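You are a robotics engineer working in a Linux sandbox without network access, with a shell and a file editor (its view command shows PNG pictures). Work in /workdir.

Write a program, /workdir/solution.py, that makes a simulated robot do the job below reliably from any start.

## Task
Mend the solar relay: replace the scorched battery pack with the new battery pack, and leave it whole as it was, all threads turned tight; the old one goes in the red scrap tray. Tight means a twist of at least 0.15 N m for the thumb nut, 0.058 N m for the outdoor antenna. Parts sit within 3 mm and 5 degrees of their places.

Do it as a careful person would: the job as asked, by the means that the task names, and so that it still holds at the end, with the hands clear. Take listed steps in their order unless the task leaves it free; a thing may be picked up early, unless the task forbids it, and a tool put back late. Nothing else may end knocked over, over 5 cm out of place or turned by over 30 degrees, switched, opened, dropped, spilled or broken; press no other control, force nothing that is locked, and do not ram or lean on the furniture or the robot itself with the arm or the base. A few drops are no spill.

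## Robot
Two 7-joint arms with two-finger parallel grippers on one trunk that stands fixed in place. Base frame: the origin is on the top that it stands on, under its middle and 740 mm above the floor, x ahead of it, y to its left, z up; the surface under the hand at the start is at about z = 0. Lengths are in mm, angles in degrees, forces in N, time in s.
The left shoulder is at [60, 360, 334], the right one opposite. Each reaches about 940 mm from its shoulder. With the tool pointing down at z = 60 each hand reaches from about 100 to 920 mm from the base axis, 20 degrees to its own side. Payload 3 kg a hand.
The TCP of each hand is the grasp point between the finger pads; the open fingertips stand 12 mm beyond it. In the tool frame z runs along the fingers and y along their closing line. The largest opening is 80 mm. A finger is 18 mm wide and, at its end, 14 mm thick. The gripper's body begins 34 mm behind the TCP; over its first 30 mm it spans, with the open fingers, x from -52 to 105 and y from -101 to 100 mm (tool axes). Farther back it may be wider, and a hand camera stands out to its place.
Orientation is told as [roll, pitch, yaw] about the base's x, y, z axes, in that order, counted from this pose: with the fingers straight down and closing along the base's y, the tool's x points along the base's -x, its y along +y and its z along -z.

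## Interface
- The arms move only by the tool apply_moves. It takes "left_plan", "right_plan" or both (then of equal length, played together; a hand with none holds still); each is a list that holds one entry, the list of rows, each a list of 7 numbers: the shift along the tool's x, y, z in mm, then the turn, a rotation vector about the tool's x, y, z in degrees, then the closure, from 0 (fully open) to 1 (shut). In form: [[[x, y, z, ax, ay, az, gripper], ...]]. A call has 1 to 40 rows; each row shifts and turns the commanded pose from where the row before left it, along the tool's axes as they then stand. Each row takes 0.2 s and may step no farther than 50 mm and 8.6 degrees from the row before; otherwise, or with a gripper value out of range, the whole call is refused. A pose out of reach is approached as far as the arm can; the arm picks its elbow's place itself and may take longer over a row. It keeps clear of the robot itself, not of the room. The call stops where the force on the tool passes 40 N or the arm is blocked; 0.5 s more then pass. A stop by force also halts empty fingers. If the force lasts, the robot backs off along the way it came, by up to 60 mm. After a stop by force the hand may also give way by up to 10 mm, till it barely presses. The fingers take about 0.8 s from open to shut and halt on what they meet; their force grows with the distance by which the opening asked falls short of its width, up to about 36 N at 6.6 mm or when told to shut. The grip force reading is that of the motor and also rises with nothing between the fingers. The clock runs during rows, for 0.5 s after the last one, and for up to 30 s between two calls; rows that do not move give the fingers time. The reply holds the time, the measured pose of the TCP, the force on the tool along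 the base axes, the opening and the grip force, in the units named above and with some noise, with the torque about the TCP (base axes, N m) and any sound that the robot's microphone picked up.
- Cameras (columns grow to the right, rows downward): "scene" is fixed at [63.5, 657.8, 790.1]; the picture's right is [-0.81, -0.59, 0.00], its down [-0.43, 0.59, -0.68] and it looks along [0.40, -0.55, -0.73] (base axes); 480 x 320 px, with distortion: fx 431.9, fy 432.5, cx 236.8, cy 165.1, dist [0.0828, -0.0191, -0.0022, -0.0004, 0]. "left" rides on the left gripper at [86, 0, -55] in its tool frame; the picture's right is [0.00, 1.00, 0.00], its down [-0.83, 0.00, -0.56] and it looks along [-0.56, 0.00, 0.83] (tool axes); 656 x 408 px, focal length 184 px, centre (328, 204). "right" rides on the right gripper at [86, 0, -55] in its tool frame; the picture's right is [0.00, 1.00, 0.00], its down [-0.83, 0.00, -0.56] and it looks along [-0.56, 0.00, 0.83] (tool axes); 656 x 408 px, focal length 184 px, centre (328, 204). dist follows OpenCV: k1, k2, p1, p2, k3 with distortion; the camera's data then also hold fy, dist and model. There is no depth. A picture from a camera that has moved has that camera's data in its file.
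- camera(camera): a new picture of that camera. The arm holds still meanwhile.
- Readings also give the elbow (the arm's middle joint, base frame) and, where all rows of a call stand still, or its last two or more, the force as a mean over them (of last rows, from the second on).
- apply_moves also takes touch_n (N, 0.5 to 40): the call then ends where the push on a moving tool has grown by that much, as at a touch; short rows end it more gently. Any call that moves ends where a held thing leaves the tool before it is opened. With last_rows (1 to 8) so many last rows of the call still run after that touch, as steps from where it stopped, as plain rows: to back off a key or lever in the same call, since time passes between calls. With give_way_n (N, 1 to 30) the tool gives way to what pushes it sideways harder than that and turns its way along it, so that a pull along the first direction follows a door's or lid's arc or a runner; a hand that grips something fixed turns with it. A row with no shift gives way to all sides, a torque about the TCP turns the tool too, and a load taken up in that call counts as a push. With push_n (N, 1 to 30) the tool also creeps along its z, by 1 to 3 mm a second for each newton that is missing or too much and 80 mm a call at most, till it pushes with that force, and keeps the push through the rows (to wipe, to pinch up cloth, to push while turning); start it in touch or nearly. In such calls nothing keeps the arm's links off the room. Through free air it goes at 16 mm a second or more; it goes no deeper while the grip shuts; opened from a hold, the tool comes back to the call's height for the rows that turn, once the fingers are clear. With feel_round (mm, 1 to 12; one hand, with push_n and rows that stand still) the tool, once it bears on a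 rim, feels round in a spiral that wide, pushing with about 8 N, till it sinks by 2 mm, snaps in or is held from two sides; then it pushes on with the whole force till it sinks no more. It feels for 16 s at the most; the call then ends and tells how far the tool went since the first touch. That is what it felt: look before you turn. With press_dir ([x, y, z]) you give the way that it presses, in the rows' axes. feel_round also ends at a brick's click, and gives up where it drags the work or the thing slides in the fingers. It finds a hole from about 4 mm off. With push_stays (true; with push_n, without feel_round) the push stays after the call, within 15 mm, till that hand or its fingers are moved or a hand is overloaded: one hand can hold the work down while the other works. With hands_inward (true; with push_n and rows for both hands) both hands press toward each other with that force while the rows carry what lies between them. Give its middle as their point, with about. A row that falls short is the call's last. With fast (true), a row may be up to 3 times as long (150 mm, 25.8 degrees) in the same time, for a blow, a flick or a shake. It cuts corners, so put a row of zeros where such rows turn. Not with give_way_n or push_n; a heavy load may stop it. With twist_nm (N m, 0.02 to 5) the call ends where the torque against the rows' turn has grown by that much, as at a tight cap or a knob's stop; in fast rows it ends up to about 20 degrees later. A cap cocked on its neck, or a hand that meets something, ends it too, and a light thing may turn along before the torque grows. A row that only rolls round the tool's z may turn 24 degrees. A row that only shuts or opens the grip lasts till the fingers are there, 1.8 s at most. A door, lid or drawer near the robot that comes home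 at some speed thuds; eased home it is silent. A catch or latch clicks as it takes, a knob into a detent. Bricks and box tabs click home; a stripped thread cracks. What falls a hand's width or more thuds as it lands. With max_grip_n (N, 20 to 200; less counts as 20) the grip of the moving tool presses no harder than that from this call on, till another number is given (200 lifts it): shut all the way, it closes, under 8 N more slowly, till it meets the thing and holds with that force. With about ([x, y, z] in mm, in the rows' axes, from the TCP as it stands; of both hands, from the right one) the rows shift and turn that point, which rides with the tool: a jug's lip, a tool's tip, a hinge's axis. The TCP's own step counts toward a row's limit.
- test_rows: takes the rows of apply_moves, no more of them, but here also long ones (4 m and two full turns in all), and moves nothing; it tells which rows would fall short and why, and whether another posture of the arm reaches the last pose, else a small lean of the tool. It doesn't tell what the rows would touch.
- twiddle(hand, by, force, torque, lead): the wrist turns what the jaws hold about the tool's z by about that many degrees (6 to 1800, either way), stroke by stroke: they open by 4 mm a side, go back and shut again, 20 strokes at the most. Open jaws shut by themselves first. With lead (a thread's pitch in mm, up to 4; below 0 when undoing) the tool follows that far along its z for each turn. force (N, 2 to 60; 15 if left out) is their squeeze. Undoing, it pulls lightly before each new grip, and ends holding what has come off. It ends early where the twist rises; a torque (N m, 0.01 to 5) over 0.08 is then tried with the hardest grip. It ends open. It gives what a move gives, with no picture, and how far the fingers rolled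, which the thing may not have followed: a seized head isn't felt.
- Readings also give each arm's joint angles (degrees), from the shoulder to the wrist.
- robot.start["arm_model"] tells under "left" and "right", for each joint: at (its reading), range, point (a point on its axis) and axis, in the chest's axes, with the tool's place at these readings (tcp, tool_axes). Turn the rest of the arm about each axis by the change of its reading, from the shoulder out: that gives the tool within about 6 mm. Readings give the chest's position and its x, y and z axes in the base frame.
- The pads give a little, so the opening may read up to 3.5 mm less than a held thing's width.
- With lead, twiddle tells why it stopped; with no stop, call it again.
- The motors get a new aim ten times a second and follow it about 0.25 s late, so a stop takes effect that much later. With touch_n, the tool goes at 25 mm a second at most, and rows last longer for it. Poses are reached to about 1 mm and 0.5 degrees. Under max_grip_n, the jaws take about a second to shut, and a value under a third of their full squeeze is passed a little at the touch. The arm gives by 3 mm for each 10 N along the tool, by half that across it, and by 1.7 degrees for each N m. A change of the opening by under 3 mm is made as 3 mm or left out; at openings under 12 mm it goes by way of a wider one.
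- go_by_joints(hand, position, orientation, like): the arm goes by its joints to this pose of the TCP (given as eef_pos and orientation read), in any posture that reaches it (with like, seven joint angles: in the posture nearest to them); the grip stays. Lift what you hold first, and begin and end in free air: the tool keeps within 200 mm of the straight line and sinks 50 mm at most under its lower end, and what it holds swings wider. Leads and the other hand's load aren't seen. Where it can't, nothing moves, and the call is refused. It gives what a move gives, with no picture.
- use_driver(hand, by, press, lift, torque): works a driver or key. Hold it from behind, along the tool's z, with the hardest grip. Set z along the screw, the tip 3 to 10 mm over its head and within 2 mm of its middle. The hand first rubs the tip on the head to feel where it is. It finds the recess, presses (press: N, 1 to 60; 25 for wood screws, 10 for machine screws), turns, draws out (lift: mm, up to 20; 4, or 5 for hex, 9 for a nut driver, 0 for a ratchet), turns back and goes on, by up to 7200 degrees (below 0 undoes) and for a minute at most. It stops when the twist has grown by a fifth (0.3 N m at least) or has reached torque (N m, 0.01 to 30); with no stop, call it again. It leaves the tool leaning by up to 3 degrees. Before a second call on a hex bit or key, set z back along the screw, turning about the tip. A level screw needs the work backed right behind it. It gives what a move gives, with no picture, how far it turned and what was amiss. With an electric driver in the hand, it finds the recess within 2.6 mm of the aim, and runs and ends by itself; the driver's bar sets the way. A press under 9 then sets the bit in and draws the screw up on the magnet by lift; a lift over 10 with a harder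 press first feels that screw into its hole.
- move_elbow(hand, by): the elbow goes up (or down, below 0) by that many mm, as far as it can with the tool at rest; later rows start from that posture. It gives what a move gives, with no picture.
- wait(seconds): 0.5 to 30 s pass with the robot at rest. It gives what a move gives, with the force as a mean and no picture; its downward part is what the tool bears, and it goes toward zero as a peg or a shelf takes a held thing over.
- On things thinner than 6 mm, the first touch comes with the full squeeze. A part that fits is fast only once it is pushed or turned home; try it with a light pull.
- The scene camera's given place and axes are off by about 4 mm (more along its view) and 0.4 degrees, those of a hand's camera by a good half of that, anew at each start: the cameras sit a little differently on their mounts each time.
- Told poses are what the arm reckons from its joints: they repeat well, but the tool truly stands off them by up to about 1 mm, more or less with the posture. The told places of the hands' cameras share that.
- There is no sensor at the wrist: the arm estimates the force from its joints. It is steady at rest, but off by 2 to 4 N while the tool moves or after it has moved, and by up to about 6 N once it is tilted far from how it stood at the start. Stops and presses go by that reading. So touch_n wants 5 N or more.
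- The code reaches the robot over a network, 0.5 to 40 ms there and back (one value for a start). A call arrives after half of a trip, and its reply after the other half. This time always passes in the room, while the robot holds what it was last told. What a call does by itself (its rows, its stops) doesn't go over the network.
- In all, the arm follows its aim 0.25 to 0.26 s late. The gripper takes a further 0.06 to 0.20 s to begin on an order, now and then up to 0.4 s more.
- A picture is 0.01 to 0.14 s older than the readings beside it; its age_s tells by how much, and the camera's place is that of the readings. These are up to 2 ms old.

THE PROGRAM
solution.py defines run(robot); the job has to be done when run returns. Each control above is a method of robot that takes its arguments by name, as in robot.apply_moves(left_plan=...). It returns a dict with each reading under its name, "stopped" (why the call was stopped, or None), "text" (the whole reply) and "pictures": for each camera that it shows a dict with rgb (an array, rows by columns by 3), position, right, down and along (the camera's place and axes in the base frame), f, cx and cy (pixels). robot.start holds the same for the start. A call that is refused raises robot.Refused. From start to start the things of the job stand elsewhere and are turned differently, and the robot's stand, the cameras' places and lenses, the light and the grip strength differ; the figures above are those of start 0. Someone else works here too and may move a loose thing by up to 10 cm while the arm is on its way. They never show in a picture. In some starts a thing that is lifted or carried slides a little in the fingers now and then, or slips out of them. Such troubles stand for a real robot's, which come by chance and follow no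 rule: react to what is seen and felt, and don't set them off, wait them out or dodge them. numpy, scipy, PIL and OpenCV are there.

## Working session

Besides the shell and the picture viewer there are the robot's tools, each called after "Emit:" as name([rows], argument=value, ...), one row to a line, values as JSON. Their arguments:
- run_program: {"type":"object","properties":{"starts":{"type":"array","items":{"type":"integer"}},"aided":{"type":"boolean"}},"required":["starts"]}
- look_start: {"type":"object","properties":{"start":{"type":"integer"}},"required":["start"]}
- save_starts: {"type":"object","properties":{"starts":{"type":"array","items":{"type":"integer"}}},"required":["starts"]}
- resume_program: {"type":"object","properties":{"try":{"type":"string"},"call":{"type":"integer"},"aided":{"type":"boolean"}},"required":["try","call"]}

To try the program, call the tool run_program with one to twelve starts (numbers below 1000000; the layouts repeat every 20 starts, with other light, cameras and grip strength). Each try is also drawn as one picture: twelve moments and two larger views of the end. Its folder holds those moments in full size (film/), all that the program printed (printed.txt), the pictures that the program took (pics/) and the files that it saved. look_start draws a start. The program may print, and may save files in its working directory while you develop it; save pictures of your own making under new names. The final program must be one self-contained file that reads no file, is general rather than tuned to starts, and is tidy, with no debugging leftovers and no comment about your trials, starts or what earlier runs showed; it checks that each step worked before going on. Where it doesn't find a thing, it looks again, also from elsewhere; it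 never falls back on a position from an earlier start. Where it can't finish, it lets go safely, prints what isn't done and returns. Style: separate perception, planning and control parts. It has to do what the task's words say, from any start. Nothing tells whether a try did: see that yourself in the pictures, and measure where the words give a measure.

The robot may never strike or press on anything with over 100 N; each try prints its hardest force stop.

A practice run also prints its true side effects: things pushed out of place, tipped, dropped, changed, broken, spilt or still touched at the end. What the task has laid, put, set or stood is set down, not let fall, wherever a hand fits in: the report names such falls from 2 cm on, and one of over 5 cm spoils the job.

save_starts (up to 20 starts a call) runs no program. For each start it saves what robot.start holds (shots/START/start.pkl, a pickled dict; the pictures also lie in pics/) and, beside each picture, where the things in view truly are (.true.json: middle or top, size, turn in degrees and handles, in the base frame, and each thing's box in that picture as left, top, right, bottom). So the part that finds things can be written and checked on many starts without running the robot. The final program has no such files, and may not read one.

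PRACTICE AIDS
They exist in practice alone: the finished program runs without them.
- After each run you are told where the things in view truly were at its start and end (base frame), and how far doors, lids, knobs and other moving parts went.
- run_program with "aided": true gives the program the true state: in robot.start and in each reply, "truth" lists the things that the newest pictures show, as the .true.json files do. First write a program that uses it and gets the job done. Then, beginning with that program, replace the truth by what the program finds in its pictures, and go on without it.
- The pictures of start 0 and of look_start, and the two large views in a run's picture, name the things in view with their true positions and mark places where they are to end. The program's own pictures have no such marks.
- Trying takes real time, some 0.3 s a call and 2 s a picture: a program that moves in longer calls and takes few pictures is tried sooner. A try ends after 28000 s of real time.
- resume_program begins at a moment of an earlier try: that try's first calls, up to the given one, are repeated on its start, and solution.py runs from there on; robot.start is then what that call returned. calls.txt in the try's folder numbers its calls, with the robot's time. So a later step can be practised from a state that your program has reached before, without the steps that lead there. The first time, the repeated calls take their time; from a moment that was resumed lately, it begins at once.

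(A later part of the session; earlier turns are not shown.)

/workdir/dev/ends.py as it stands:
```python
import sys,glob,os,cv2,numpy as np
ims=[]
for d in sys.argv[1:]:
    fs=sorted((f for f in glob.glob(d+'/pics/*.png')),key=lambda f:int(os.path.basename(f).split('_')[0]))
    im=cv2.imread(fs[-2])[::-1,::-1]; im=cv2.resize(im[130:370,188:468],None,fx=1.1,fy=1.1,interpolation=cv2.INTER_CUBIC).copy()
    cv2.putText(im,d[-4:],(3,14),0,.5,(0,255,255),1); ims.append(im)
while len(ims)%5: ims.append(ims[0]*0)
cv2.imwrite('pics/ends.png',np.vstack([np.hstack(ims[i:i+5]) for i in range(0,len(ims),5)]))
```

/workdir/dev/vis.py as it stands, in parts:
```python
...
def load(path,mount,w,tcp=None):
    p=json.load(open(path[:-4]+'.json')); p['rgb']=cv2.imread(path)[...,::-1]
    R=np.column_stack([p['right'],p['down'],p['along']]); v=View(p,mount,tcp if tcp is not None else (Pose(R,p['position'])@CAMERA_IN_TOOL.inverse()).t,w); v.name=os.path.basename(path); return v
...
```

Emit:
run_program(starts=[6110,6111,6112,6113,6114,6115,6116,6117,6118,6119])

```text
start 6110: the program ran to its end; ended at 890 s after 536 calls; force stops 0; side effects: none; picture: runs/070_start6110/film.png
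truly, at the start (base frame, mm): relay base middle [390.0, -63.0, 38.0], turned -175.0 degrees; solar cover middle [390.0, -63.0, 47.0], turned -175.0 degrees; new battery pack middle [344.0, 131.0, 10.0], turned -9.0 degrees; thumb nut middle [434.0, -59.0, 75.0], turned -175.0 degrees; thumb nut middle [346.0, -66.0, 75.0], turned -175.0 degrees; outdoor antenna middle [462.0, -83.0, 115.0], turned -175.0 degrees; red scrap tray top [408.0, -223.0, 4.0], turned -117.0 degrees; leaflet middle [649.0, 16.0, 133.0], turned -82.0 degrees; red scrap tray middle [408.0, -223.0, 12.0], turned -117.0 degrees
truly, at the end (base frame, mm): relay base middle [390.0, -64.0, 38.0], turned -174.0 degrees; solar cover middle [390.0, -64.0, 47.0], turned -174.0 degrees; thumb nut middle [434.0, -59.0, 75.0], turned 108.0 degrees; thumb nut middle [346.0, -69.0, 75.0], turned 77.0 degrees; outdoor antenna middle [462.0, -82.0, 115.0], turned 40.0 degrees; scorched battery pack middle [408.0, -224.0, 14.0], turned -118.0 degrees; red scrap tray top [408.0, -223.0, 4.0], turned -117.0 degrees
Setback with the sleeve: the sleeve has been moved.
Setback with the sleeve: the sleeve has been moved.
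The thumb nut is tight: it took 0.24 N m.
The thumb nut is tight: it took 0.26 N m.
The antenna is tight: it took 0.14 N m.
The relay is mended.

start 6111: the program ran to its end; ended at 934 s after 581 calls; force stops 0; side effects: none; picture: runs/070_start6111/film.png
truly, at the start (base frame, mm): relay base middle [349.0, 88.0, 38.0], turned -99.0 degrees; solar cover middle [349.0, 88.0, 47.0], turned -99.0 degrees; new battery pack middle [430.0, 301.0, 10.0], turned 17.0 degrees; thumb nut middle [356.0, 131.0, 75.0], turned -99.0 degrees; thumb nut middle [342.0, 45.0, 75.0], turned -99.0 degrees; outdoor antenna middle [386.0, 153.0, 115.0], turned -99.0 degrees; red scrap tray top [408.0, -233.0, 4.0], turned -79.0 degrees; leaflet middle [663.0, 69.0, 133.0], turned -90.0 degrees; red scrap tray middle [408.0, -233.0, 12.0], turned -79.0 degrees
truly, at the end (base frame, mm): relay base middle [349.0, 87.0, 38.0], turned -98.0 degrees; solar cover middle [349.0, 87.0, 47.0], turned -98.0 degrees; new battery pack middle [349.0, 87.0, 20.0], turned -98.0 degrees; thumb nut middle [356.0, 131.0, 75.0], turned 167.0 degrees; thumb nut middle [343.0, 43.0, 75.0], turned -147.0 degrees; outdoor antenna middle [385.0, 153.0, 115.0], turned 113.0 degrees; scorched battery pack middle [408.0, -232.0, 14.0], turned -79.0 degrees; red scrap tray top [408.0, -233.0, 4.0], turned -79.0 degrees
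Setback with the cover: a part has slipped out.
The thumb nut is tight: it took 0.26 N m.
The thumb nut is tight: it took 0.30 N m.
The antenna is tight: it took 0.17 N m.
The relay is mended.

start 6112: the program ran to its end; ended at 932 s after 551 calls; force stops 0; side effects: none; picture: runs/070_start6112/film.png
truly, at the start (base frame, mm): relay base middle [280.0, 54.0, 38.0], turned -122.0 degrees; solar cover middle [280.0, 54.0, 47.0], turned -122.0 degrees; new battery pack middle [361.0, 225.0, 10.0], turned 145.0 degrees; thumb nut middle [304.0, 91.0, 75.0], turned -122.0 degrees; thumb nut middle [257.0, 17.0, 75.0], turned -122.0 degrees; outdoor antenna middle [339.0, 99.0, 115.0], turned -122.0 degrees; red scrap tray top [445.0, -264.0, 4.0], turned -105.0 degrees; leaflet middle [549.0, 72.0, 133.0], turned -95.0 degrees; red scrap tray middle [445.0, -264.0, 12.0], turned -105.0 degrees
truly, at the end (base frame, mm): relay base middle [282.0, 52.0, 38.0], turned -122.0 degrees; solar cover middle [282.0, 52.0, 47.0], turned -122.0 degrees; new battery pack middle [282.0, 52.0, 20.0], turned -123.0 degrees; thumb nut middle [306.0, 89.0, 75.0], turned -112.0 degrees; thumb nut middle [259.0, 15.0, 75.0], turned 174.0 degrees; outdoor antenna middle [342.0, 97.0, 115.0], turned 111.0 degrees; scorched battery pack middle [445.0, -263.0, 14.0], turned -105.0 degrees; red scrap tray top [445.0, -264.0, 4.0], turned -105.0 degrees
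Setback with the board: the board has been moved.
Setback with the board: the board has been moved.
Setback with the board: the arm finds no way.
The thumb nut is tight: it took 0.35 N m.
The thumb nut is tight: it took 0.28 N m.
The antenna is tight: it took 0.15 N m.
The relay is mended.

start 6113: the program ran to its end; ended at 945 s after 576 calls; force stops 0; side effects: none; picture: runs/070_start6113/film.png
truly, at the start (base frame, mm): relay base middle [279.0, 93.0, 38.0], turned -136.0 degrees; solar cover middle [279.0, 93.0, 47.0], turned -136.0 degrees; new battery pack middle [290.0, 276.0, 10.0], turned 172.0 degrees; thumb nut middle [310.0, 123.0, 75.0], turned -136.0 degrees; thumb nut middle [247.0, 62.0, 75.0], turned -136.0 degrees; outdoor antenna middle [347.0, 123.0, 115.0], turned -136.0 degrees; red scrap tray top [341.0, -278.0, 4.0], turned -93.0 degrees; leaflet middle [569.0, -28.0, 133.0], turned -102.0 degrees; red scrap tray middle [341.0, -278.0, 12.0], turned -93.0 degrees
truly, at the end (base frame, mm): relay base middle [275.0, 90.0, 38.0], turned -133.0 degrees; solar cover middle [275.0, 91.0, 47.0], turned -133.0 degrees; new battery pack middle [275.0, 90.0, 20.0], turned -133.0 degrees; thumb nut middle [306.0, 122.0, 75.0], turned 132.0 degrees; thumb nut middle [245.0, 58.0, 75.0], turned 163.0 degrees; outdoor antenna middle [342.0, 123.0, 115.0], turned 87.0 degrees; scorched battery pack middle [342.0, -276.0, 14.0], turned -123.0 degrees; red scrap tray top [341.0, -278.0, 4.0], turned -93.0 degrees
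Setback with the sleeve: the sleeve has been moved.
The thumb nut is tight: it took 0.21 N m.
The thumb nut is tight: it took 0.21 N m.
The antenna is tight: it took 0.15 N m.
The relay is mended.

start 6114: the program ran to its end; ended at 1094 s after 683 calls; force stops 0; side effects: none; picture: runs/070_start6114/film.png
truly, at the start (base frame, mm): relay base middle [365.0, 67.0, 38.0], turned -93.0 degrees; solar cover middle [365.0, 67.0, 47.0], turned -93.0 degrees; new battery pack middle [432.0, 249.0, 10.0], turned 156.0 degrees; thumb nut middle [367.0, 111.0, 75.0], turned -93.0 degrees; thumb nut middle [362.0, 23.0, 75.0], turned -93.0 degrees; outdoor antenna middle [395.0, 135.0, 115.0], turned -93.0 degrees; red scrap tray top [324.0, -364.0, 4.0], turned -79.0 degrees; leaflet middle [657.0, -48.0, 133.0], turned -96.0 degrees
truly, at the end (base frame, mm): relay base middle [369.0, 66.0, 38.0], turned -99.0 degrees; solar cover middle [370.0, 66.0, 47.0], turned -99.0 degrees; thumb nut middle [376.0, 110.0, 75.0], turned 147.0 degrees; thumb nut middle [363.0, 23.0, 75.0], turned -165.0 degrees; outdoor antenna middle [406.0, 132.0, 115.0], turned 137.0 degrees; scorched battery pack middle [320.0, -346.0, 14.0], turned -79.0 degrees; red scrap tray top [324.0, -364.0, 4.0], turned -79.0 degrees
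Setback with the thumb nut: the thumb nut is no longer between the jaws.
Setback with the new pack: a part has slipped out.
Setback with the new pack: the new pack has been moved.
The thumb nut is tight: it took 0.23 N m.
The thumb nut is tight: it took 0.28 N m.
The antenna is tight: it took 0.10 N m.
The relay is mended.

start 6115: the program ran to its end; ended at 932 s after 587 calls; force stops 0; side effects: none; picture: runs/070_start6115/film.png
truly, at the start (base frame, mm): relay base middle [319.0, 29.0, 38.0], turned -82.0 degrees; solar cover middle [319.0, 29.0, 47.0], turned -82.0 degrees; new battery pack middle [445.0, 34.0, 10.0], turned 46.0 degrees; thumb nut middle [312.0, 73.0, 75.0], turned -82.0 degrees; thumb nut middle [325.0, -14.0, 75.0], turned -82.0 degrees; outdoor antenna middle [334.0, 102.0, 115.0], turned -82.0 degrees; red scrap tray top [533.0, -307.0, 4.0], turned -121.0 degrees; leaflet middle [610.0, 44.0, 133.0], turned -92.0 degrees; red scrap tray middle [533.0, -307.0, 12.0], turned -121.0 degrees
truly, at the end (base frame, mm): relay base middle [324.0, 27.0, 38.0], turned -82.0 degrees; solar cover middle [325.0, 27.0, 47.0], turned -82.0 degrees; new battery pack middle [324.0, 27.0, 20.0], turned -82.0 degrees; outdoor antenna middle [341.0, 100.0, 115.0], turned 132.0 degrees; scorched battery pack middle [533.0, -307.0, 14.0], turned -121.0 degrees; red scrap tray top [533.0, -307.0, 4.0], turned -121.0 degrees
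The thumb nut is tight: it took 0.24 N m.
The thumb nut is tight: it took 0.23 N m.
The antenna is tight: it took 0.08 N m.
The relay is mended.

start 6116: the program ran to its end; ended at 937 s after 550 calls; force stops 0; side effects: none; picture: runs/070_start6116/film.png
truly, at the start (base frame, mm): relay base middle [380.0, -44.0, 38.0], turned -36.0 degrees; solar cover middle [380.0, -44.0, 47.0], turned -36.0 degrees; new battery pack middle [400.0, 131.0, 10.0], turned -150.0 degrees; thumb nut middle [344.0, -18.0, 75.0], turned -36.0 degrees; thumb nut middle [416.0, -70.0, 75.0], turned -36.0 degrees; outdoor antenna middle [338.0, 18.0, 115.0], turned -36.0 degrees; red scrap tray top [387.0, -317.0, 4.0], turned -94.0 degrees; leaflet middle [609.0, 32.0, 133.0], turned -87.0 degrees; red scrap tray middle [387.0, -317.0, 12.0], turned -94.0 degrees
truly, at the end (base frame, mm): relay base middle [376.0, -40.0, 38.0], turned -38.0 degrees; solar cover middle [376.0, -41.0, 47.0], turned -38.0 degrees; thumb nut middle [342.0, -13.0, 75.0], turned -116.0 degrees; thumb nut middle [411.0, -68.0, 75.0], turned -101.0 degrees; outdoor antenna middle [337.0, 23.0, 115.0], turned -179.0 degrees; scorched battery pack middle [387.0, -319.0, 14.0], turned -95.0 degrees; red scrap tray top [387.0, -317.0, 4.0], turned -94.0 degrees
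Setback with the new pack: the new pack has been moved.
The thumb nut is tight: it took 0.25 N m.
The thumb nut is tight: it took 0.25 N m.
The antenna is tight: it took 0.20 N m.
The relay is mended.

start 6117: the program ran to its end; ended at 901 s after 534 calls; force stops 0; side effects: none; picture: runs/070_start6117/film.png
truly, at the start (base frame, mm): relay base middle [230.0, 84.0, 38.0], turned -177.0 degrees; solar cover middle [230.0, 84.0, 47.0], turned -177.0 degrees; new battery pack middle [349.0, 268.0, 10.0], turned 113.0 degrees; thumb nut middle [274.0, 87.0, 75.0], turned -177.0 degrees; thumb nut middle [186.0, 82.0, 75.0], turned -177.0 degrees; outdoor antenna middle [301.0, 62.0, 115.0], turned -177.0 degrees; red scrap tray top [313.0, -301.0, 4.0], turned -90.0 degrees; leaflet middle [612.0, 149.0, 133.0], turned -92.0 degrees
truly, at the end (base frame, mm): relay base middle [229.0, 82.0, 38.0], turned -176.0 degrees; solar cover middle [229.0, 82.0, 47.0], turned -175.0 degrees; thumb nut middle [273.0, 85.0, 75.0], turned 113.0 degrees; thumb nut middle [185.0, 78.0, 75.0], turned 98.0 degrees; outdoor antenna middle [301.0, 61.0, 115.0], turned 50.0 degrees; scorched battery pack middle [318.0, -304.0, 14.0], turned 150.0 degrees; red scrap tray top [313.0, -301.0, 4.0], turned -90.0 degrees
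The thumb nut is tight: it took 0.25 N m.
The thumb nut is tight: it took 0.31 N m.
The antenna is tight: it took 0.11 N m.
The relay is mended.

start 6118: the program ran to its end; ended at 976 s after 574 calls; force stops 0; side effects: none; picture: runs/070_start6118/film.png
truly, at the start (base frame, mm): relay base middle [256.0, 120.0, 38.0], turned -137.0 degrees; solar cover middle [256.0, 120.0, 47.0], turned -137.0 degrees; new battery pack middle [419.0, 260.0, 10.0], turned -118.0 degrees; thumb nut middle [289.0, 150.0, 75.0], turned -137.0 degrees; thumb nut middle [224.0, 90.0, 75.0], turned -137.0 degrees; outdoor antenna middle [325.0, 149.0, 115.0], turned -137.0 degrees; red scrap tray top [291.0, -342.0, 4.0], turned -60.0 degrees; leaflet middle [553.0, -23.0, 133.0], turned -102.0 degrees; red scrap tray middle [291.0, -342.0, 12.0], turned -60.0 degrees
truly, at the end (base frame, mm): relay base middle [257.0, 117.0, 38.0], turned -136.0 degrees; solar cover middle [256.0, 118.0, 47.0], turned -136.0 degrees; new battery pack middle [257.0, 117.0, 20.0], turned -136.0 degrees; thumb nut middle [288.0, 148.0, 75.0], turned 131.0 degrees; thumb nut middle [225.0, 87.0, 75.0], turned 165.0 degrees; outdoor antenna middle [325.0, 148.0, 115.0], turned 78.0 degrees; scorched battery pack middle [306.0, -363.0, 14.0], turned 148.0 degrees
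Setback with the board: the arm finds no way.
The thumb nut is tight: it took 0.34 N m.
The thumb nut is tight: it took 0.31 N m.
The antenna is tight: it took 0.09 N m.
The relay is mended.

start 6119: the program ran to its end; ended at 889 s after 535 calls; force stops 0; side effects: none; picture: runs/070_start6119/film.png
truly, at the start (base frame, mm): relay base middle [284.0, -34.0, 38.0], turned -114.0 degrees; solar cover middle [284.0, -34.0, 47.0], turned -114.0 degrees; new battery pack middle [147.0, 80.0, 10.0], turned -9.0 degrees; thumb nut middle [302.0, 7.0, 75.0], turned -114.0 degrees; thumb nut middle [267.0, -74.0, 75.0], turned -114.0 degrees; outdoor antenna middle [337.0, 20.0, 115.0], turned -114.0 degrees; red scrap tray top [480.0, -237.0, 4.0], turned -120.0 degrees; leaflet middle [559.0, 94.0, 133.0], turned -96.0 degrees; red scrap tray middle [480.0, -237.0, 12.0], turned -120.0 degrees
truly, at the end (base frame, mm): relay base middle [287.0, -33.0, 38.0], turned -113.0 degrees; solar cover middle [287.0, -32.0, 47.0], turned -113.0 degrees; thumb nut middle [304.0, 8.0, 75.0], turned 171.0 degrees; thumb nut middle [270.0, -73.0, 75.0], turned -149.0 degrees; outdoor antenna middle [338.0, 22.0, 115.0], turned 119.0 degrees; scorched battery pack middle [481.0, -236.0, 14.0], turned -121.0 degrees; red scrap tray top [480.0, -237.0, 4.0], turned -120.0 degrees
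The thumb nut is tight: it took 0.28 N m.
The thumb nut is tight: it took 0.47 N m.
The antenna is tight: it took 0.12 N m.
The relay is mended.
```

```bash
cd /workdir; cp solution.py dev/final_070.py; python3 dev/ends.py runs/070_*
```

```text
(no output)
```

View /workdir/pics/ends.png

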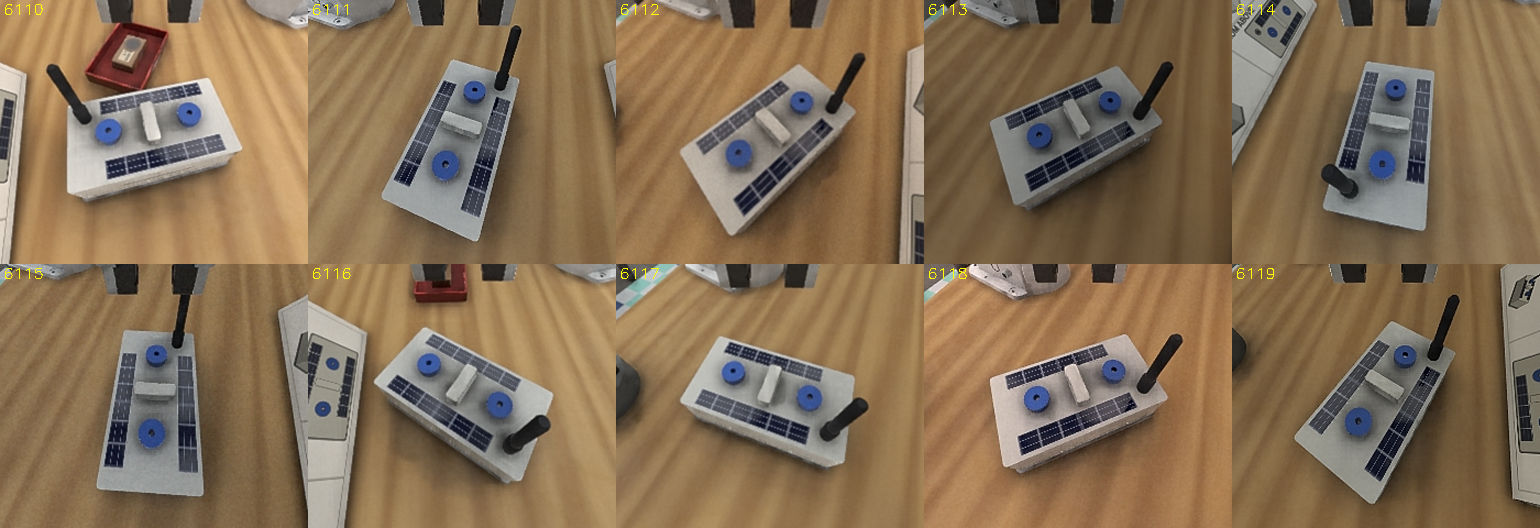

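Emit:
run_program(starts=[70021,81342,92463,13584,24605,35727,46848,57969,68072,79194,80216,91338])

```text
start 70021: the program ran to its end; ended at 870 s after 534 calls; force stops 0; side effects: none; picture: runs/071_start70021/film.png
truly, at the start (base frame, mm): relay base middle [227.0, 111.0, 38.0], turned -117.0 degrees; solar cover middle [227.0, 111.0, 47.0], turned -117.0 degrees; new battery pack middle [385.0, 22.0, 10.0], turned -90.0 degrees; thumb nut middle [247.0, 150.0, 75.0], turned -117.0 degrees; thumb nut middle [207.0, 71.0, 75.0], turned -117.0 degrees; outdoor antenna middle [282.0, 161.0, 115.0], turned -117.0 degrees; red scrap tray top [351.0, -181.0, 4.0], turned -125.0 degrees; leaflet middle [623.0, 146.0, 133.0], turned -81.0 degrees; red scrap tray middle [351.0, -181.0, 12.0], turned -125.0 degrees
truly, at the end (base frame, mm): relay base middle [222.0, 110.0, 38.0], turned -116.0 degrees; solar cover middle [222.0, 110.0, 47.0], turned -116.0 degrees; new battery pack middle [222.0, 110.0, 20.0], turned -115.0 degrees; thumb nut middle [241.0, 149.0, 75.0], turned 143.0 degrees; thumb nut middle [203.0, 70.0, 75.0], turned -148.0 degrees; outdoor antenna middle [275.0, 161.0, 115.0], turned 100.0 degrees; scorched battery pack middle [351.0, -179.0, 14.0], turned -124.0 degrees; red scrap tray top [351.0, -181.0, 4.0], turned -125.0 degrees; brown postal box lid flap middle [303.0, -870.0, 2.0], turned to 0.0 degrees (shut 90.0, open 0.0)
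truly, parts that move: brown postal box lid flap turns from 90 (shut) to 0 (open) degrees: 0 at the start, 0 to 0 on the way, 0 at the end
The thumb nut is tight: it took 0.21 N m.
The thumb nut is tight: it took 0.28 N m.
The antenna is tight: it took 0.16 N m.
The relay is mended.

start 81342: the program ran to its end; ended at 880 s after 528 calls; force stops 0; side effects: none; picture: runs/071_start81342/film.png
truly, at the start (base frame, mm): relay base middle [278.0, 56.0, 38.0], turned -132.0 degrees; solar cover middle [278.0, 56.0, 47.0], turned -132.0 degrees; new battery pack middle [282.0, 228.0, 10.0], turned 177.0 degrees; thumb nut middle [308.0, 89.0, 75.0], turned -132.0 degrees; thumb nut middle [249.0, 24.0, 75.0], turned -132.0 degrees; outdoor antenna middle [345.0, 91.0, 115.0], turned -132.0 degrees; red scrap tray top [293.0, -167.0, 4.0], turned 145.0 degrees; leaflet middle [567.0, -148.0, 133.0], turned -77.0 degrees; red scrap tray middle [293.0, -167.0, 12.0], turned 145.0 degrees
truly, at the end (base frame, mm): relay base middle [273.0, 53.0, 38.0], turned -131.0 degrees; solar cover middle [273.0, 53.0, 47.0], turned -131.0 degrees; new battery pack middle [273.0, 53.0, 20.0], turned -131.0 degrees; thumb nut middle [302.0, 86.0, 75.0], turned 154.0 degrees; thumb nut middle [244.0, 19.0, 75.0], turned 179.0 degrees; outdoor antenna middle [339.0, 88.0, 115.0], turned 93.0 degrees
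The thumb nut is tight: it took 0.40 N m.
The thumb nut is tight: it took 0.35 N m.
The antenna is tight: it took 0.24 N m.
The relay is mended.

start 92463: the program ran to its end; ended at 906 s after 580 calls; force stops 0; side effects: none; picture: runs/071_start92463/film.png
truly, at the start (base frame, mm): relay base middle [186.0, 128.0, 38.0], turned -72.0 degrees; solar cover middle [186.0, 128.0, 47.0], turned -72.0 degrees; new battery pack middle [329.0, 118.0, 10.0], turned -13.0 degrees; thumb nut middle [173.0, 170.0, 75.0], turned -72.0 degrees; thumb nut middle [199.0, 86.0, 75.0], turned -72.0 degrees; outdoor antenna middle [189.0, 202.0, 115.0], turned -72.0 degrees; red scrap tray top [320.0, -94.0, 4.0], turned -58.0 degrees; leaflet middle [576.0, 55.0, 133.0], turned -91.0 degrees; red scrap tray middle [320.0, -94.0, 12.0], turned -58.0 degrees
truly, at the end (base frame, mm): relay base middle [186.0, 131.0, 38.0], turned -71.0 degrees; solar cover middle [186.0, 132.0, 47.0], turned -71.0 degrees; new battery pack middle [186.0, 131.0, 20.0], turned -71.0 degrees; thumb nut middle [172.0, 173.0, 75.0], turned -133.0 degrees; thumb nut middle [201.0, 89.0, 75.0], turned -133.0 degrees; outdoor antenna middle [188.0, 206.0, 115.0], turned 153.0 degrees
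Setback with the cover: the cover has been moved.
The thumb nut is tight: it took 0.33 N m.
The thumb nut is tight: it took 0.25 N m.
The antenna is tight: it took 0.18 N m.
The relay is mended.

start 13584: the program ran to its end; ended at 891 s after 550 calls; force stops 0; side effects: none; picture: runs/071_start13584/film.png
truly, at the start (base frame, mm): relay base middle [176.0, 68.0, 38.0], turned -122.0 degrees; solar cover middle [176.0, 68.0, 47.0], turned -122.0 degrees; new battery pack middle [321.0, 172.0, 10.0], turned -113.0 degrees; thumb nut middle [200.0, 105.0, 75.0], turned -122.0 degrees; thumb nut middle [153.0, 31.0, 75.0], turned -122.0 degrees; outdoor antenna middle [235.0, 114.0, 115.0], turned -122.0 degrees; red scrap tray top [511.0, -96.0, 4.0], turned -84.0 degrees; leaflet middle [620.0, 232.0, 133.0], turned -90.0 degrees; red scrap tray middle [511.0, -96.0, 12.0], turned -84.0 degrees
truly, at the end (base frame, mm): relay base middle [176.0, 66.0, 38.0], turned -121.0 degrees; solar cover middle [176.0, 66.0, 47.0], turned -121.0 degrees; thumb nut middle [199.0, 104.0, 75.0], turned 162.0 degrees; thumb nut middle [153.0, 29.0, 75.0], turned 165.0 degrees; outdoor antenna middle [234.0, 113.0, 115.0], turned 103.0 degrees; red scrap tray top [511.0, -96.0, 4.0], turned -84.0 degrees; brown postal box lid flap middle [303.0, -870.0, 2.0], turned to 0.0 degrees (shut 90.0, open 0.0)
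truly, parts that move: brown postal box lid flap turns from 90 (shut) to 0 (open) degrees: 0 at the start, 0 to 0 on the way, 0 at the end
The thumb nut is tight: it took 0.33 N m.
The thumb nut is tight: it took 0.24 N m.
The antenna is tight: it took 0.15 N m.
The relay is mended.

start 24605: the program ran to its end; ended at 1018 s after 718 calls; force stops 25, the hardest at 57 N; side effects: none; picture: runs/071_start24605/film.png
truly, at the start (base frame, mm): relay base middle [333.0, 184.0, 38.0], turned -135.0 degrees; solar cover middle [333.0, 184.0, 47.0], turned -135.0 degrees; new battery pack middle [520.0, 317.0, 10.0], turned 76.0 degrees; thumb nut middle [364.0, 215.0, 75.0], turned -135.0 degrees; thumb nut middle [302.0, 153.0, 75.0], turned -135.0 degrees; outdoor antenna middle [401.0, 215.0, 115.0], turned -135.0 degrees; red scrap tray top [332.0, -108.0, 4.0], turned -65.0 degrees; leaflet middle [629.0, -72.0, 133.0], turned -96.0 degrees; red scrap tray middle [332.0, -108.0, 12.0], turned -65.0 degrees
truly, at the end (base frame, mm): relay base middle [412.0, -215.0, 61.0], turned 141.0 degrees; short sleeve middle [446.0, -243.0, 64.0], turned 153.0 degrees; solar cover middle [411.0, -216.0, 70.0], turned 141.0 degrees; new battery pack middle [412.0, -216.0, 43.0], turned 141.0 degrees; thumb nut middle [445.0, -243.0, 98.0], turned -158.0 degrees; thumb nut middle [459.0, 249.0, 8.0], turned 107.0 degrees; outdoor antenna middle [534.0, 24.0, 7.0], turned 170.0 degrees; scorched battery pack middle [433.0, -254.0, 14.0], turned 17.0 degrees; red scrap tray top [432.0, -251.0, 4.0], turned 1.0 degrees
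Setback with the thumb nut: the relay is not where it was.
Setback with the thumb nut: the arm was stopped on its way.
Setback with the thumb nut: the arm was stopped on its way.
Setback with the thumb nut: the arm was stopped on its way.
Setback with the thumb nut: the arm was stopped on its way.
Setback with the thumb nut: the arm was stopped on its way.
Setback with the thumb nut: the arm was stopped on its way.
Setback with the thumb nut: the arm was stopped on its way.
Setback with the thumb nut: the arm was stopped on its way.
Setback with the thumb nut: the arm was stopped on its way.
Setback with the thumb nut: the arm was stopped on its way.
Setback with the thumb nut: the arm was stopped on its way.
Setback with the thumb nut: the arm was stopped on its way.
Setback with the thumb nut: the arm was stopped on its way.
Setback with the thumb nut: the arm was stopped on its way.
Setback with the thumb nut: the arm was stopped on its way.
Setback with the thumb nut: the arm was stopped on its way.
Setback with the thumb nut: the arm was stopped on its way.
Setback with the thumb nut: the arm was stopped on its way.
Setback with the thumb nut: the arm was stopped on its way.
Setback with the thumb nut: the arm was stopped on its way.
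Setback with the thumb nut: the arm was stopped on its way.
Not done: the thumb nut could not be brought to the relay; the antenna is not known to be fitted; the thumb nut is not known to be fitted; the thumb nut is not known to be fitted
Setback with the thumb nut: the arm was stopped on its way.
Setback with the thumb nut: the arm was stopped on its way.
Setback with the thumb nut: the arm was stopped on its way.
Setback with the thumb nut: the arm was stopped on its way.

start 35727: the program ran to its end; ended at 949 s after 595 calls; force stops 0; side effects: none; picture: runs/071_start35727/film.png
truly, at the start (base frame, mm): relay base middle [262.0, -135.0, 38.0], turned -112.0 degrees; solar cover middle [262.0, -135.0, 47.0], turned -112.0 degrees; new battery pack middle [338.0, 162.0, 10.0], turned 31.0 degrees; thumb nut middle [279.0, -94.0, 75.0], turned -112.0 degrees; thumb nut middle [246.0, -176.0, 75.0], turned -112.0 degrees; outdoor antenna middle [312.0, -80.0, 115.0], turned -112.0 degrees; red scrap tray top [227.0, -377.0, 4.0], turned -103.0 degrees; leaflet middle [559.0, -13.0, 133.0], turned -90.0 degrees; red scrap tray middle [227.0, -377.0, 12.0], turned -103.0 degrees
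truly, at the end (base frame, mm): relay base middle [266.0, -131.0, 38.0], turned -119.0 degrees; solar cover middle [267.0, -132.0, 47.0], turned -119.0 degrees; thumb nut middle [287.0, -93.0, 75.0], turned 168.0 degrees; thumb nut middle [245.0, -170.0, 75.0], turned -179.0 degrees; outdoor antenna middle [323.0, -82.0, 115.0], turned 109.0 degrees; scorched battery pack middle [237.0, -352.0, 14.0], turned -133.0 degrees; red scrap tray top [227.0, -378.0, 4.0], turned -103.0 degrees
Setback with the old pack: the arm finds no way.
Setback with the clamp: the clamp has been moved.
Setback with the clamp: the clamp has been moved.
The thumb nut is tight: it took 0.25 N m.
The thumb nut is tight: it took 0.29 N m.
The antenna is tight: it took 0.13 N m.
The relay is mended.

start 46848: the program ran to its end; ended at 938 s after 583 calls; force stops 0; side effects: none; picture: runs/071_start46848/film.png
truly, at the start (base frame, mm): relay base middle [386.0, 166.0, 38.0], turned -85.0 degrees; solar cover middle [386.0, 166.0, 47.0], turned -85.0 degrees; new battery pack middle [303.0, 365.0, 10.0], turned 140.0 degrees; thumb nut middle [382.0, 210.0, 75.0], turned -85.0 degrees; thumb nut middle [389.0, 122.0, 75.0], turned -85.0 degrees; outdoor antenna middle [406.0, 238.0, 115.0], turned -85.0 degrees; red scrap tray top [362.0, -110.0, 4.0], turned -106.0 degrees; leaflet middle [597.0, 183.0, 133.0], turned -80.0 degrees; red scrap tray middle [362.0, -110.0, 12.0], turned -106.0 degrees
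truly, at the end (base frame, mm): relay base middle [388.0, 167.0, 38.0], turned -84.0 degrees; solar cover middle [388.0, 168.0, 47.0], turned -84.0 degrees; new battery pack middle [388.0, 167.0, 20.0], turned -85.0 degrees; thumb nut middle [384.0, 211.0, 75.0], turned -151.0 degrees; thumb nut middle [392.0, 123.0, 75.0], turned 169.0 degrees; outdoor antenna middle [407.0, 239.0, 115.0], turned 142.0 degrees
The thumb nut is tight: it took 0.36 N m.
The thumb nut is tight: it took 0.30 N m.
The antenna is tight: it took 0.14 N m.
The relay is mended.

start 57969: the program ran to its end; ended at 943 s after 566 calls; force stops 0; side effects: none; picture: runs/071_start57969/film.png
truly, at the start (base frame, mm): relay base middle [209.0, -123.0, 38.0], turned -123.0 degrees; solar cover middle [209.0, -123.0, 47.0], turned -123.0 degrees; new battery pack middle [197.0, 105.0, 10.0], turned 70.0 degrees; thumb nut middle [233.0, -86.0, 75.0], turned -123.0 degrees; thumb nut middle [185.0, -160.0, 75.0], turned -123.0 degrees; outdoor antenna middle [269.0, -78.0, 115.0], turned -123.0 degrees; red scrap tray top [378.0, -341.0, 4.0], turned -84.0 degrees; leaflet middle [588.0, 48.0, 133.0], turned -90.0 degrees; red scrap tray middle [378.0, -341.0, 12.0], turned -84.0 degrees
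truly, at the end (base frame, mm): relay base middle [211.0, -117.0, 38.0], turned -124.0 degrees; solar cover middle [211.0, -117.0, 47.0], turned -125.0 degrees; thumb nut middle [236.0, -81.0, 75.0], turned 142.0 degrees; thumb nut middle [186.0, -154.0, 75.0], turned 140.0 degrees; outdoor antenna middle [272.0, -74.0, 115.0], turned 94.0 degrees; scorched battery pack middle [376.0, -323.0, 14.0], turned -84.0 degrees; red scrap tray top [378.0, -341.0, 4.0], turned -84.0 degrees
The thumb nut is tight: it took 0.23 N m.
The thumb nut is tight: it took 0.31 N m.
The antenna is tight: it took 0.18 N m.
The relay is mended.

start 68072: the program ran to its end; ended at 972 s after 603 calls; force stops 0; side effects: none; picture: runs/071_start68072/film.png
truly, at the start (base frame, mm): relay base middle [280.0, 54.0, 38.0], turned -122.0 degrees; solar cover middle [280.0, 54.0, 47.0], turned -122.0 degrees; new battery pack middle [361.0, 225.0, 10.0], turned 145.0 degrees; thumb nut middle [304.0, 91.0, 75.0], turned -122.0 degrees; thumb nut middle [257.0, 17.0, 75.0], turned -122.0 degrees; outdoor antenna middle [339.0, 99.0, 115.0], turned -122.0 degrees; red scrap tray top [445.0, -263.0, 4.0], turned -105.0 degrees; leaflet middle [549.0, 72.0, 133.0], turned -95.0 degrees; red scrap tray middle [445.0, -263.0, 12.0], turned -105.0 degrees
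truly, at the end (base frame, mm): relay base middle [287.0, 55.0, 38.0], turned -122.0 degrees; solar cover middle [287.0, 56.0, 47.0], turned -122.0 degrees; new battery pack middle [287.0, 55.0, 20.0], turned -122.0 degrees; thumb nut middle [310.0, 92.0, 75.0], turned -137.0 degrees; thumb nut middle [264.0, 18.0, 75.0], turned 173.0 degrees; outdoor antenna middle [346.0, 101.0, 115.0], turned 94.0 degrees; scorched battery pack middle [445.0, -264.0, 14.0], turned -105.0 degrees; red scrap tray top [445.0, -264.0, 4.0], turned -105.0 degrees
The thumb nut is tight: it took 0.17 N m.
The thumb nut is tight: it took 0.38 N m.
The antenna is tight: it took 0.17 N m.
The relay is mended.

start 79194: the program ran to its end; ended at 950 s after 575 calls; force stops 0; side effects: none; picture: runs/071_start79194/film.png
truly, at the start (base frame, mm): relay base middle [365.0, 67.0, 38.0], turned -93.0 degrees; solar cover middle [365.0, 67.0, 47.0], turned -93.0 degrees; new battery pack middle [432.0, 249.0, 10.0], turned 156.0 degrees; thumb nut middle [367.0, 111.0, 75.0], turned -93.0 degrees; thumb nut middle [362.0, 23.0, 75.0], turned -93.0 degrees; outdoor antenna middle [395.0, 135.0, 115.0], turned -93.0 degrees; red scrap tray top [324.0, -364.0, 4.0], turned -79.0 degrees; leaflet middle [657.0, -48.0, 133.0], turned -96.0 degrees
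truly, at the end (base frame, mm): relay base middle [364.0, 67.0, 38.0], turned -96.0 degrees; solar cover middle [365.0, 66.0, 47.0], turned -96.0 degrees; thumb nut middle [369.0, 110.0, 75.0], turned -177.0 degrees; thumb nut middle [360.0, 23.0, 75.0], turned -157.0 degrees; outdoor antenna middle [398.0, 133.0, 115.0], turned 120.0 degrees; scorched battery pack middle [320.0, -346.0, 14.0], turned -79.0 degrees; red scrap tray top [324.0, -364.0, 4.0], turned -79.0 degrees
Setback with the sleeve: a part has slipped out.
The thumb nut is tight: it took 0.26 N m.
The thumb nut is tight: it took 0.39 N m.
The antenna is tight: it took 0.10 N m.
The relay is mended.

start 80216: the program ran to its end; ended at 1069 s after 678 calls; force stops 0; side effects: none; picture: runs/071_start80216/film.png
truly, at the start (base frame, mm): relay base middle [380.0, -44.0, 38.0], turned -36.0 degrees; solar cover middle [380.0, -44.0, 47.0], turned -36.0 degrees; new battery pack middle [400.0, 130.0, 10.0], turned -150.0 degrees; thumb nut middle [344.0, -18.0, 75.0], turned -36.0 degrees; thumb nut middle [416.0, -70.0, 75.0], turned -36.0 degrees; outdoor antenna middle [338.0, 18.0, 115.0], turned -36.0 degrees; red scrap tray top [387.0, -317.0, 4.0], turned -94.0 degrees; leaflet middle [609.0, 32.0, 133.0], turned -87.0 degrees; red scrap tray middle [387.0, -317.0, 12.0], turned -94.0 degrees
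truly, at the end (base frame, mm): relay base middle [376.0, -45.0, 38.0], turned -39.0 degrees; solar cover middle [376.0, -46.0, 47.0], turned -39.0 degrees; thumb nut middle [342.0, -17.0, 75.0], turned -143.0 degrees; thumb nut middle [411.0, -72.0, 75.0], turned -125.0 degrees; outdoor antenna middle [338.0, 19.0, 115.0], turned -138.0 degrees; scorched battery pack middle [387.0, -318.0, 14.0], turned -94.0 degrees; red scrap tray top [387.0, -317.0, 4.0], turned -94.0 degrees
Setback with the antenna: the antenna does not come down where it should.
Setback with the antenna: the antenna does not come down where it should.
Setback with the antenna: the antenna does not come down where it should.
Setback with the antenna: the antenna does not come down where it should.
Setback with the antenna: the antenna does not come down where it should.
Setback with the new pack: a part has slipped out.
The thumb nut is tight: it took 0.33 N m.
The thumb nut is tight: it took 0.31 N m.
The antenna is tight: it took 0.13 N m.
The relay is mended.

start 91338: the program ran to its end; ended at 1014 s after 676 calls; force stops 26, the hardest at 67 N; side effects: none; picture: runs/071_start91338/film.png
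truly, at the start (base frame, mm): relay base middle [256.0, 120.0, 38.0], turned -137.0 degrees; solar cover middle [256.0, 120.0, 47.0], turned -137.0 degrees; new battery pack middle [419.0, 260.0, 10.0], turned -118.0 degrees; thumb nut middle [289.0, 150.0, 75.0], turned -137.0 degrees; thumb nut middle [224.0, 90.0, 75.0], turned -137.0 degrees; outdoor antenna middle [325.0, 149.0, 115.0], turned -137.0 degrees; red scrap tray top [291.0, -342.0, 4.0], turned -60.0 degrees; leaflet middle [553.0, -23.0, 133.0], turned -102.0 degrees
truly, at the end (base frame, mm): relay base middle [318.0, -37.0, 38.0], turned -23.0 degrees; solar cover middle [319.0, -37.0, 47.0], turned -23.0 degrees; new battery pack middle [318.0, -37.0, 20.0], turned -23.0 degrees; thumb nut middle [278.0, -20.0, 75.0], turned 42.0 degrees; thumb nut middle [315.0, 43.0, 8.0], turned 177.0 degrees; outdoor antenna middle [300.0, 340.0, 48.0], turned 59.0 degrees; scorched battery pack middle [309.0, -363.0, 14.0], turned 148.0 degrees; red scrap tray top [291.0, -342.0, 4.0], turned -60.0 degrees
Setback with the board: the arm finds no way.
Setback with the thumb nut: the relay is not where it was.
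Setback with the thumb nut: the arm was stopped on its way.
Setback with the thumb nut: the arm was stopped on its way.
Setback with the thumb nut: the arm was stopped on its way.
Setback with the thumb nut: the arm was stopped on its way.
Setback with the thumb nut: the arm was stopped on its way.
Setback with the thumb nut: the arm was stopped on its way.
Setback with the thumb nut: the arm was stopped on its way.
Setback with the thumb nut: the arm was stopped on its way.
Setback with the thumb nut: the arm was stopped on its way.
Setback with the thumb nut: the arm was stopped on its way.
Setback with the thumb nut: the arm was stopped on its way.
Setback with the thumb nut: the arm was stopped on its way.
Setback with the thumb nut: the arm was stopped on its way.
Setback with the thumb nut: the arm was stopped on its way.
Setback with the thumb nut: the arm was stopped on its way.
Setback with the thumb nut: the arm was stopped on its way.
Setback with the thumb nut: the arm was stopped on its way.
Setback with the thumb nut: the arm was stopped on its way.
Setback with the thumb nut: the arm was stopped on its way.
Setback with the thumb nut: the arm was stopped on its way.
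Setback with the thumb nut: the arm was stopped on its way.
Not done: the thumb nut could not be brought to the relay; the antenna is not known to be fitted; the thumb nut is not known to be fitted; the thumb nut is not known to be fitted
Setback with the thumb nut: the arm was stopped on its way.
Setback with the thumb nut: the arm was stopped on its way.
Setback with the thumb nut: the arm was stopped on its way.
Setback with the thumb nut: the arm was stopped on its way.
```

View /workdir/runs/071_start24605/film.png

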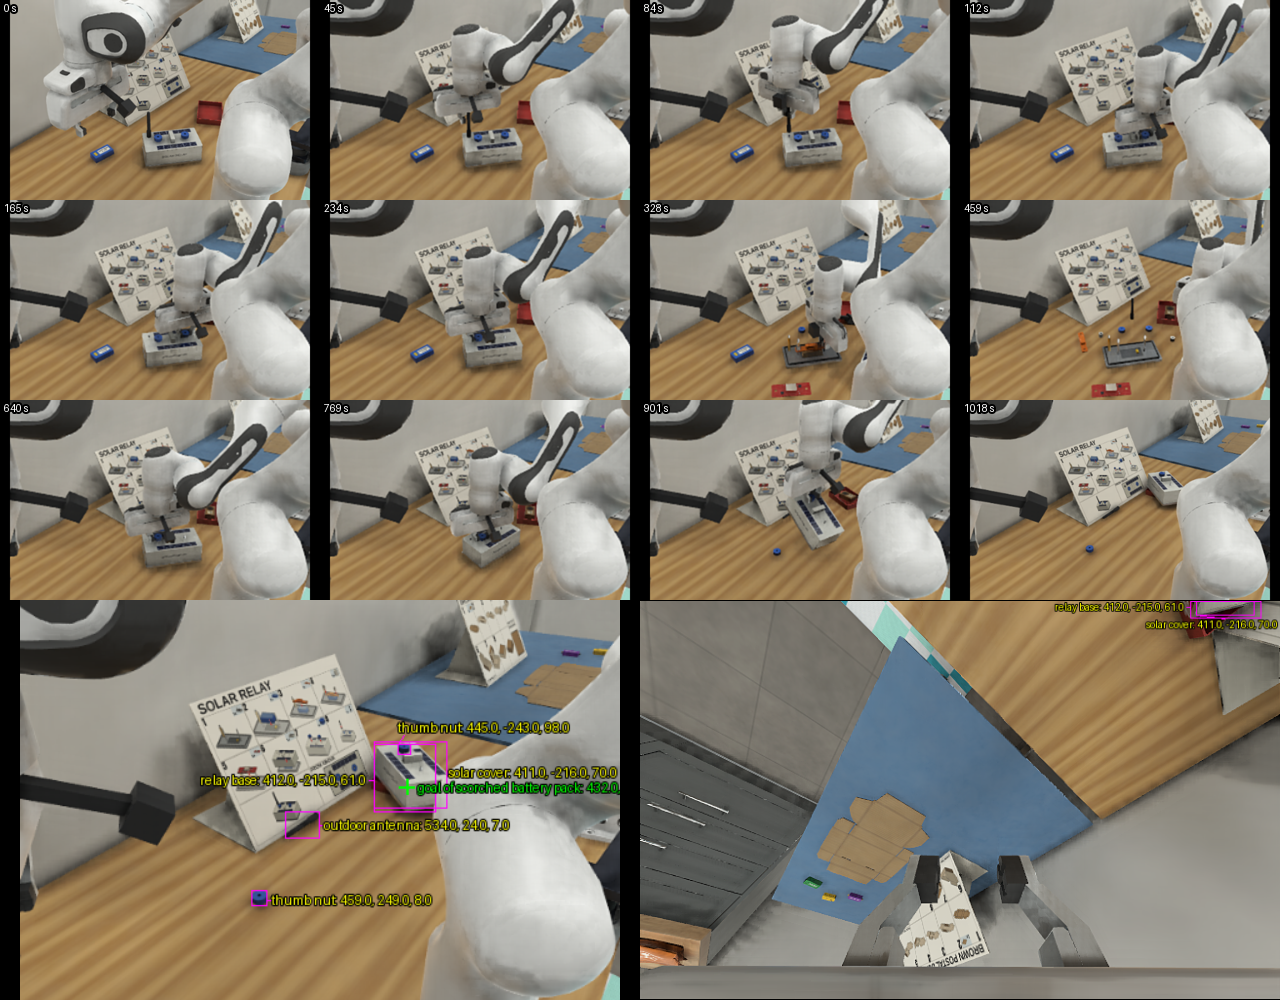

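```bash
cd /workdir; for d in runs/071_start24605 runs/071_start91338; do echo $d; grep -n twiddle $d/calls.txt; n=$(grep -n twiddle $d/calls.txt | head -1 | cut -d: -f1); sed -n "$((n-3)),$((n+28))p" $d/calls.txt | tr '\n' ';'; echo; ls $d/pics | grep png | wc -l; done; ls runs/071_start24605/pics | tail -4; cat runs/071_start24605/pics/$(ls runs/071_start24605/pics | grep json | tail -1)
```

```text
runs/071_start24605
458:458 729.3 s twiddle
455 681.3 s camera;456 682.5 s apply_moves;457 684.1 s apply_moves;458 729.3 s twiddle;459 730.4 s apply_moves;460 730.5 s camera;461 731.5 s apply_moves;462 732.8 s apply_moves;463 732.9 s test_rows;464 735.8 s apply_moves;465 735.8 s camera;466 735.8 s test_rows;467 739.5 s apply_moves;468 739.6 s camera;469 739.6 s test_rows;470 743.4 s apply_moves;471 743.4 s camera;472 746.2 s test_rows;473 747.4 s apply_moves;474 747.4 s camera;475 747.4 s test_rows;476 751.1 s apply_moves;477 751.1 s camera;478 751.2 s test_rows;479 755.0 s apply_moves;480 755.0 s camera;481 756.8 s test_rows;482 764.3 s apply_moves;483 764.3 s camera;484 765.3 s apply_moves;485 767.6 s apply_moves;486 767.6 s camera;
154
runs/071_start91338
432:432 692.1 s twiddle
437:437 709.6 s twiddle
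429 658.3 s camera;430 659.6 s apply_moves;431 661.1 s apply_moves;432 692.1 s twiddle;433 697.6 s apply_moves;434 697.6 s camera;435 699.7 s apply_moves;436 700.4 s apply_moves;437 709.6 s twiddle;438 715.1 s apply_moves;439 715.1 s camera;440 716.2 s apply_moves;441 717.7 s apply_moves;442 717.8 s test_rows;443 721.5 s apply_moves;444 721.5 s camera;445 721.5 s test_rows;446 725.2 s apply_moves;447 725.2 s camera;448 725.3 s test_rows;449 729.0 s apply_moves;450 729.0 s camera;451 759.0 s test_rows;452 761.0 s apply_moves;453 761.0 s camera;454 761.0 s test_rows;455 764.8 s apply_moves;456 764.8 s camera;457 764.8 s test_rows;458 768.5 s apply_moves;459 768.6 s camera;460 772.3 s test_rows;
134
759_right.json
759_right.png
765_right.json
765_right.png
{"position": [403.4, -170.1, 263.9], "right": [0.8516, 0.5242, -0.0085], "down": [0.4379, -0.7022, 0.5613], "along": [0.2882, -0.4818, -0.8275], "f": 183.8, "cx": 328.0, "cy": 204.0, "age_s": 0.05}
```

```bash
cd /workdir; ls runs/071_start24605/pics | grep png | awk -F_ '$1>440&&$1<540' | tr '\n' ' '; echo; ls runs/071_start91338/pics | grep png | awk -F_ '$1>415&&$1<500' | tr '\n' ' '; grep -h -A3 "tw r\|tw l" runs/063_start5118/log.txt | grep -v "gap" | cut -c1-420 | head -20
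```

```text
445_right.png 450_right.png 453_right.png 457_right.png 461_right.png 467_right.png 502_right.png 508_right.png 513_right.png 516_right.png 519_right.png 522_right.png 525_right.png 528_right.png 531_right.png 534_right.png 538_right.png 
420_right.png 423_right.png 426_right.png 430_right.png 437_right.png 467_right.png 477_right.png 483_right.png 488_right.png 493_right.png 496_right.png #406 tw r 670.4 286.6 153.0 97.7 | -0.6 0.0 111.8 F -0.9 -1.5 2.6 T -0.01 w 80.2 J 13 -38 by=700 force=15 torqu=0.18 lead=1.0 stopped: the force on the tool changed by as much as was asked; the commanded pose is now the measured one fingers rolled: 180.0 strokes: 2
#407 ap r 671.6 286.7 151.9 97.7 | -0.5 0.0 111.8 F -0.36 -1.42 1.38 T 0.04 w 31.9 J 13 -38
#408 pic 79
   thread thumb nut q 0.85 e 0.9 n 100 moved [-2.9, 6.5, -0.0] 2.2 tilt 0.0
--
#411 tw r 689.1 284.2 158.6 81.5 | -0.1 0.2 115.1 F -2.86 -3.41 2.52 T -0.04 w 39.1 J 15 -39 by=700 force=15 torqu=0.18 lead=1.0 fingers rolled: 48.0 strokes: 2 stopped: the twist at the wrist rose to the torque asked for
#412 ap r 690.3 284.2 158.6 81.5 | -0.1 0.2 115.1 F -2.51 -3.28 2.92 T -0.04 w 23.9 J 15 -39
#413 ap r 692.0 284.1 158.6 81.5 | 0.0 0.3 104.6 F -1.6 -4.4 5.6 T 0.33 w 23.9 J 13 -30
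#414 ap r 693.0 284.1 158.5 81.4 | 0.0 0.3 104.0 F -0.44 -1.84 2.55 T 0.12 w 31.9 J 13 -29
--
#469 tw r 808.2 255.7 74.9 80.9 | 0.1 -0.5 105.3 F 1.12 -0.69 2.56 T 0.08 w 39.1 J 11 -34 by=700 force=15 torqu=0.18 lead=1.0 fingers rolled: 221.0 strokes: 4 stopped: the twist at the wrist rose to the torque asked for
#470 ap r 809.1 255.7 74.9 80.9 | 0.0 -0.5 105.3 F 1.03 -0.71 2.9 T 0.08 w 23.9 J 11 -34
#471 ap r 810.8 255.7 74.9 80.9 | 0.0 -0.5 94.8 F 0.3 -1.5 0.3 T 0.16 w 23.9 J 9 -25
#472 ap r 811.8 255.7 74.9 80.8 | -0.1 -0.5 94.2 F 0.28 -1.17 0.27 T -0.04 w 31.9 J 9 -24
--
#518 tw r 898.2 318.9 174.1 138.3 | -0.1 -0.3 115.4 F 0.01 -2.43 1.87 T -0.06 w 17.9 J 6 -49 by=700 force=15 torqu=0.088 lead=1.0 fingers rolled: 209.0 strokes: 4 stopped: the twist at the wrist rose to the torque asked for
#519 ap r 899.4 318.9 174.1 138.2 | -0.1 -0.3 115.4 F 0.27 -2.6 2.13 T -0.05 w 9.5 J 6 -49
#520 ap r 901.1 318.9 174.2 138.2 | 0.0 -0.3 104.7 F -0.4 -2.7 3.3 T 0.31 w 9.5 J 5 -39
#521 ap r 902.0 318.8 174.2 138.1 | 0.0 -0.3 104.6 F -0.76 -2.62 3.36 T 0.12 w 21.7 J 5 -39
```

```bash
cd /workdir; python3 - <<'E'
import cv2,numpy as np,json
rows=[]
for d,ns in (('24605',(467,502,508,513)),('91338',(437,467,477,483))):
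    ims=[]
    for n in ns:
        f=f'runs/071_start{d}/pics/{n}_right'
        im=cv2.imread(f+'.png')[::-1,::-1][60:400,140:516].copy(); j=json.load(open(f+'.json')); print(d,n,j['position'],np.degrees(np.arctan2(j['right'][1],j['right'][0])).round(1))
        cv2.putText(im,f'{d} {n}',(3,14),0,.5,(0,255,255),1); ims.append(im)
    rows.append(np.hstack(ims))
cv2.imwrite('pics/m.png',np.vstack(rows))
E
```

```text
24605 467 [357.0, 132.3, 141.7] 176.3
24605 502 [437.0, 260.3, 136.8] -59.8
24605 508 [433.4, 170.6, 151.6] -123.9
24605 513 [422.6, 278.9, 264.3] -42.7
91338 437 [281.9, 65.7, 141.0] 176.2
91338 467 [297.6, 66.4, 137.2] -173.5
91338 477 [362.6, 194.2, 136.2] -60.1
91338 483 [319.5, 73.1, 137.3] -159.5
```

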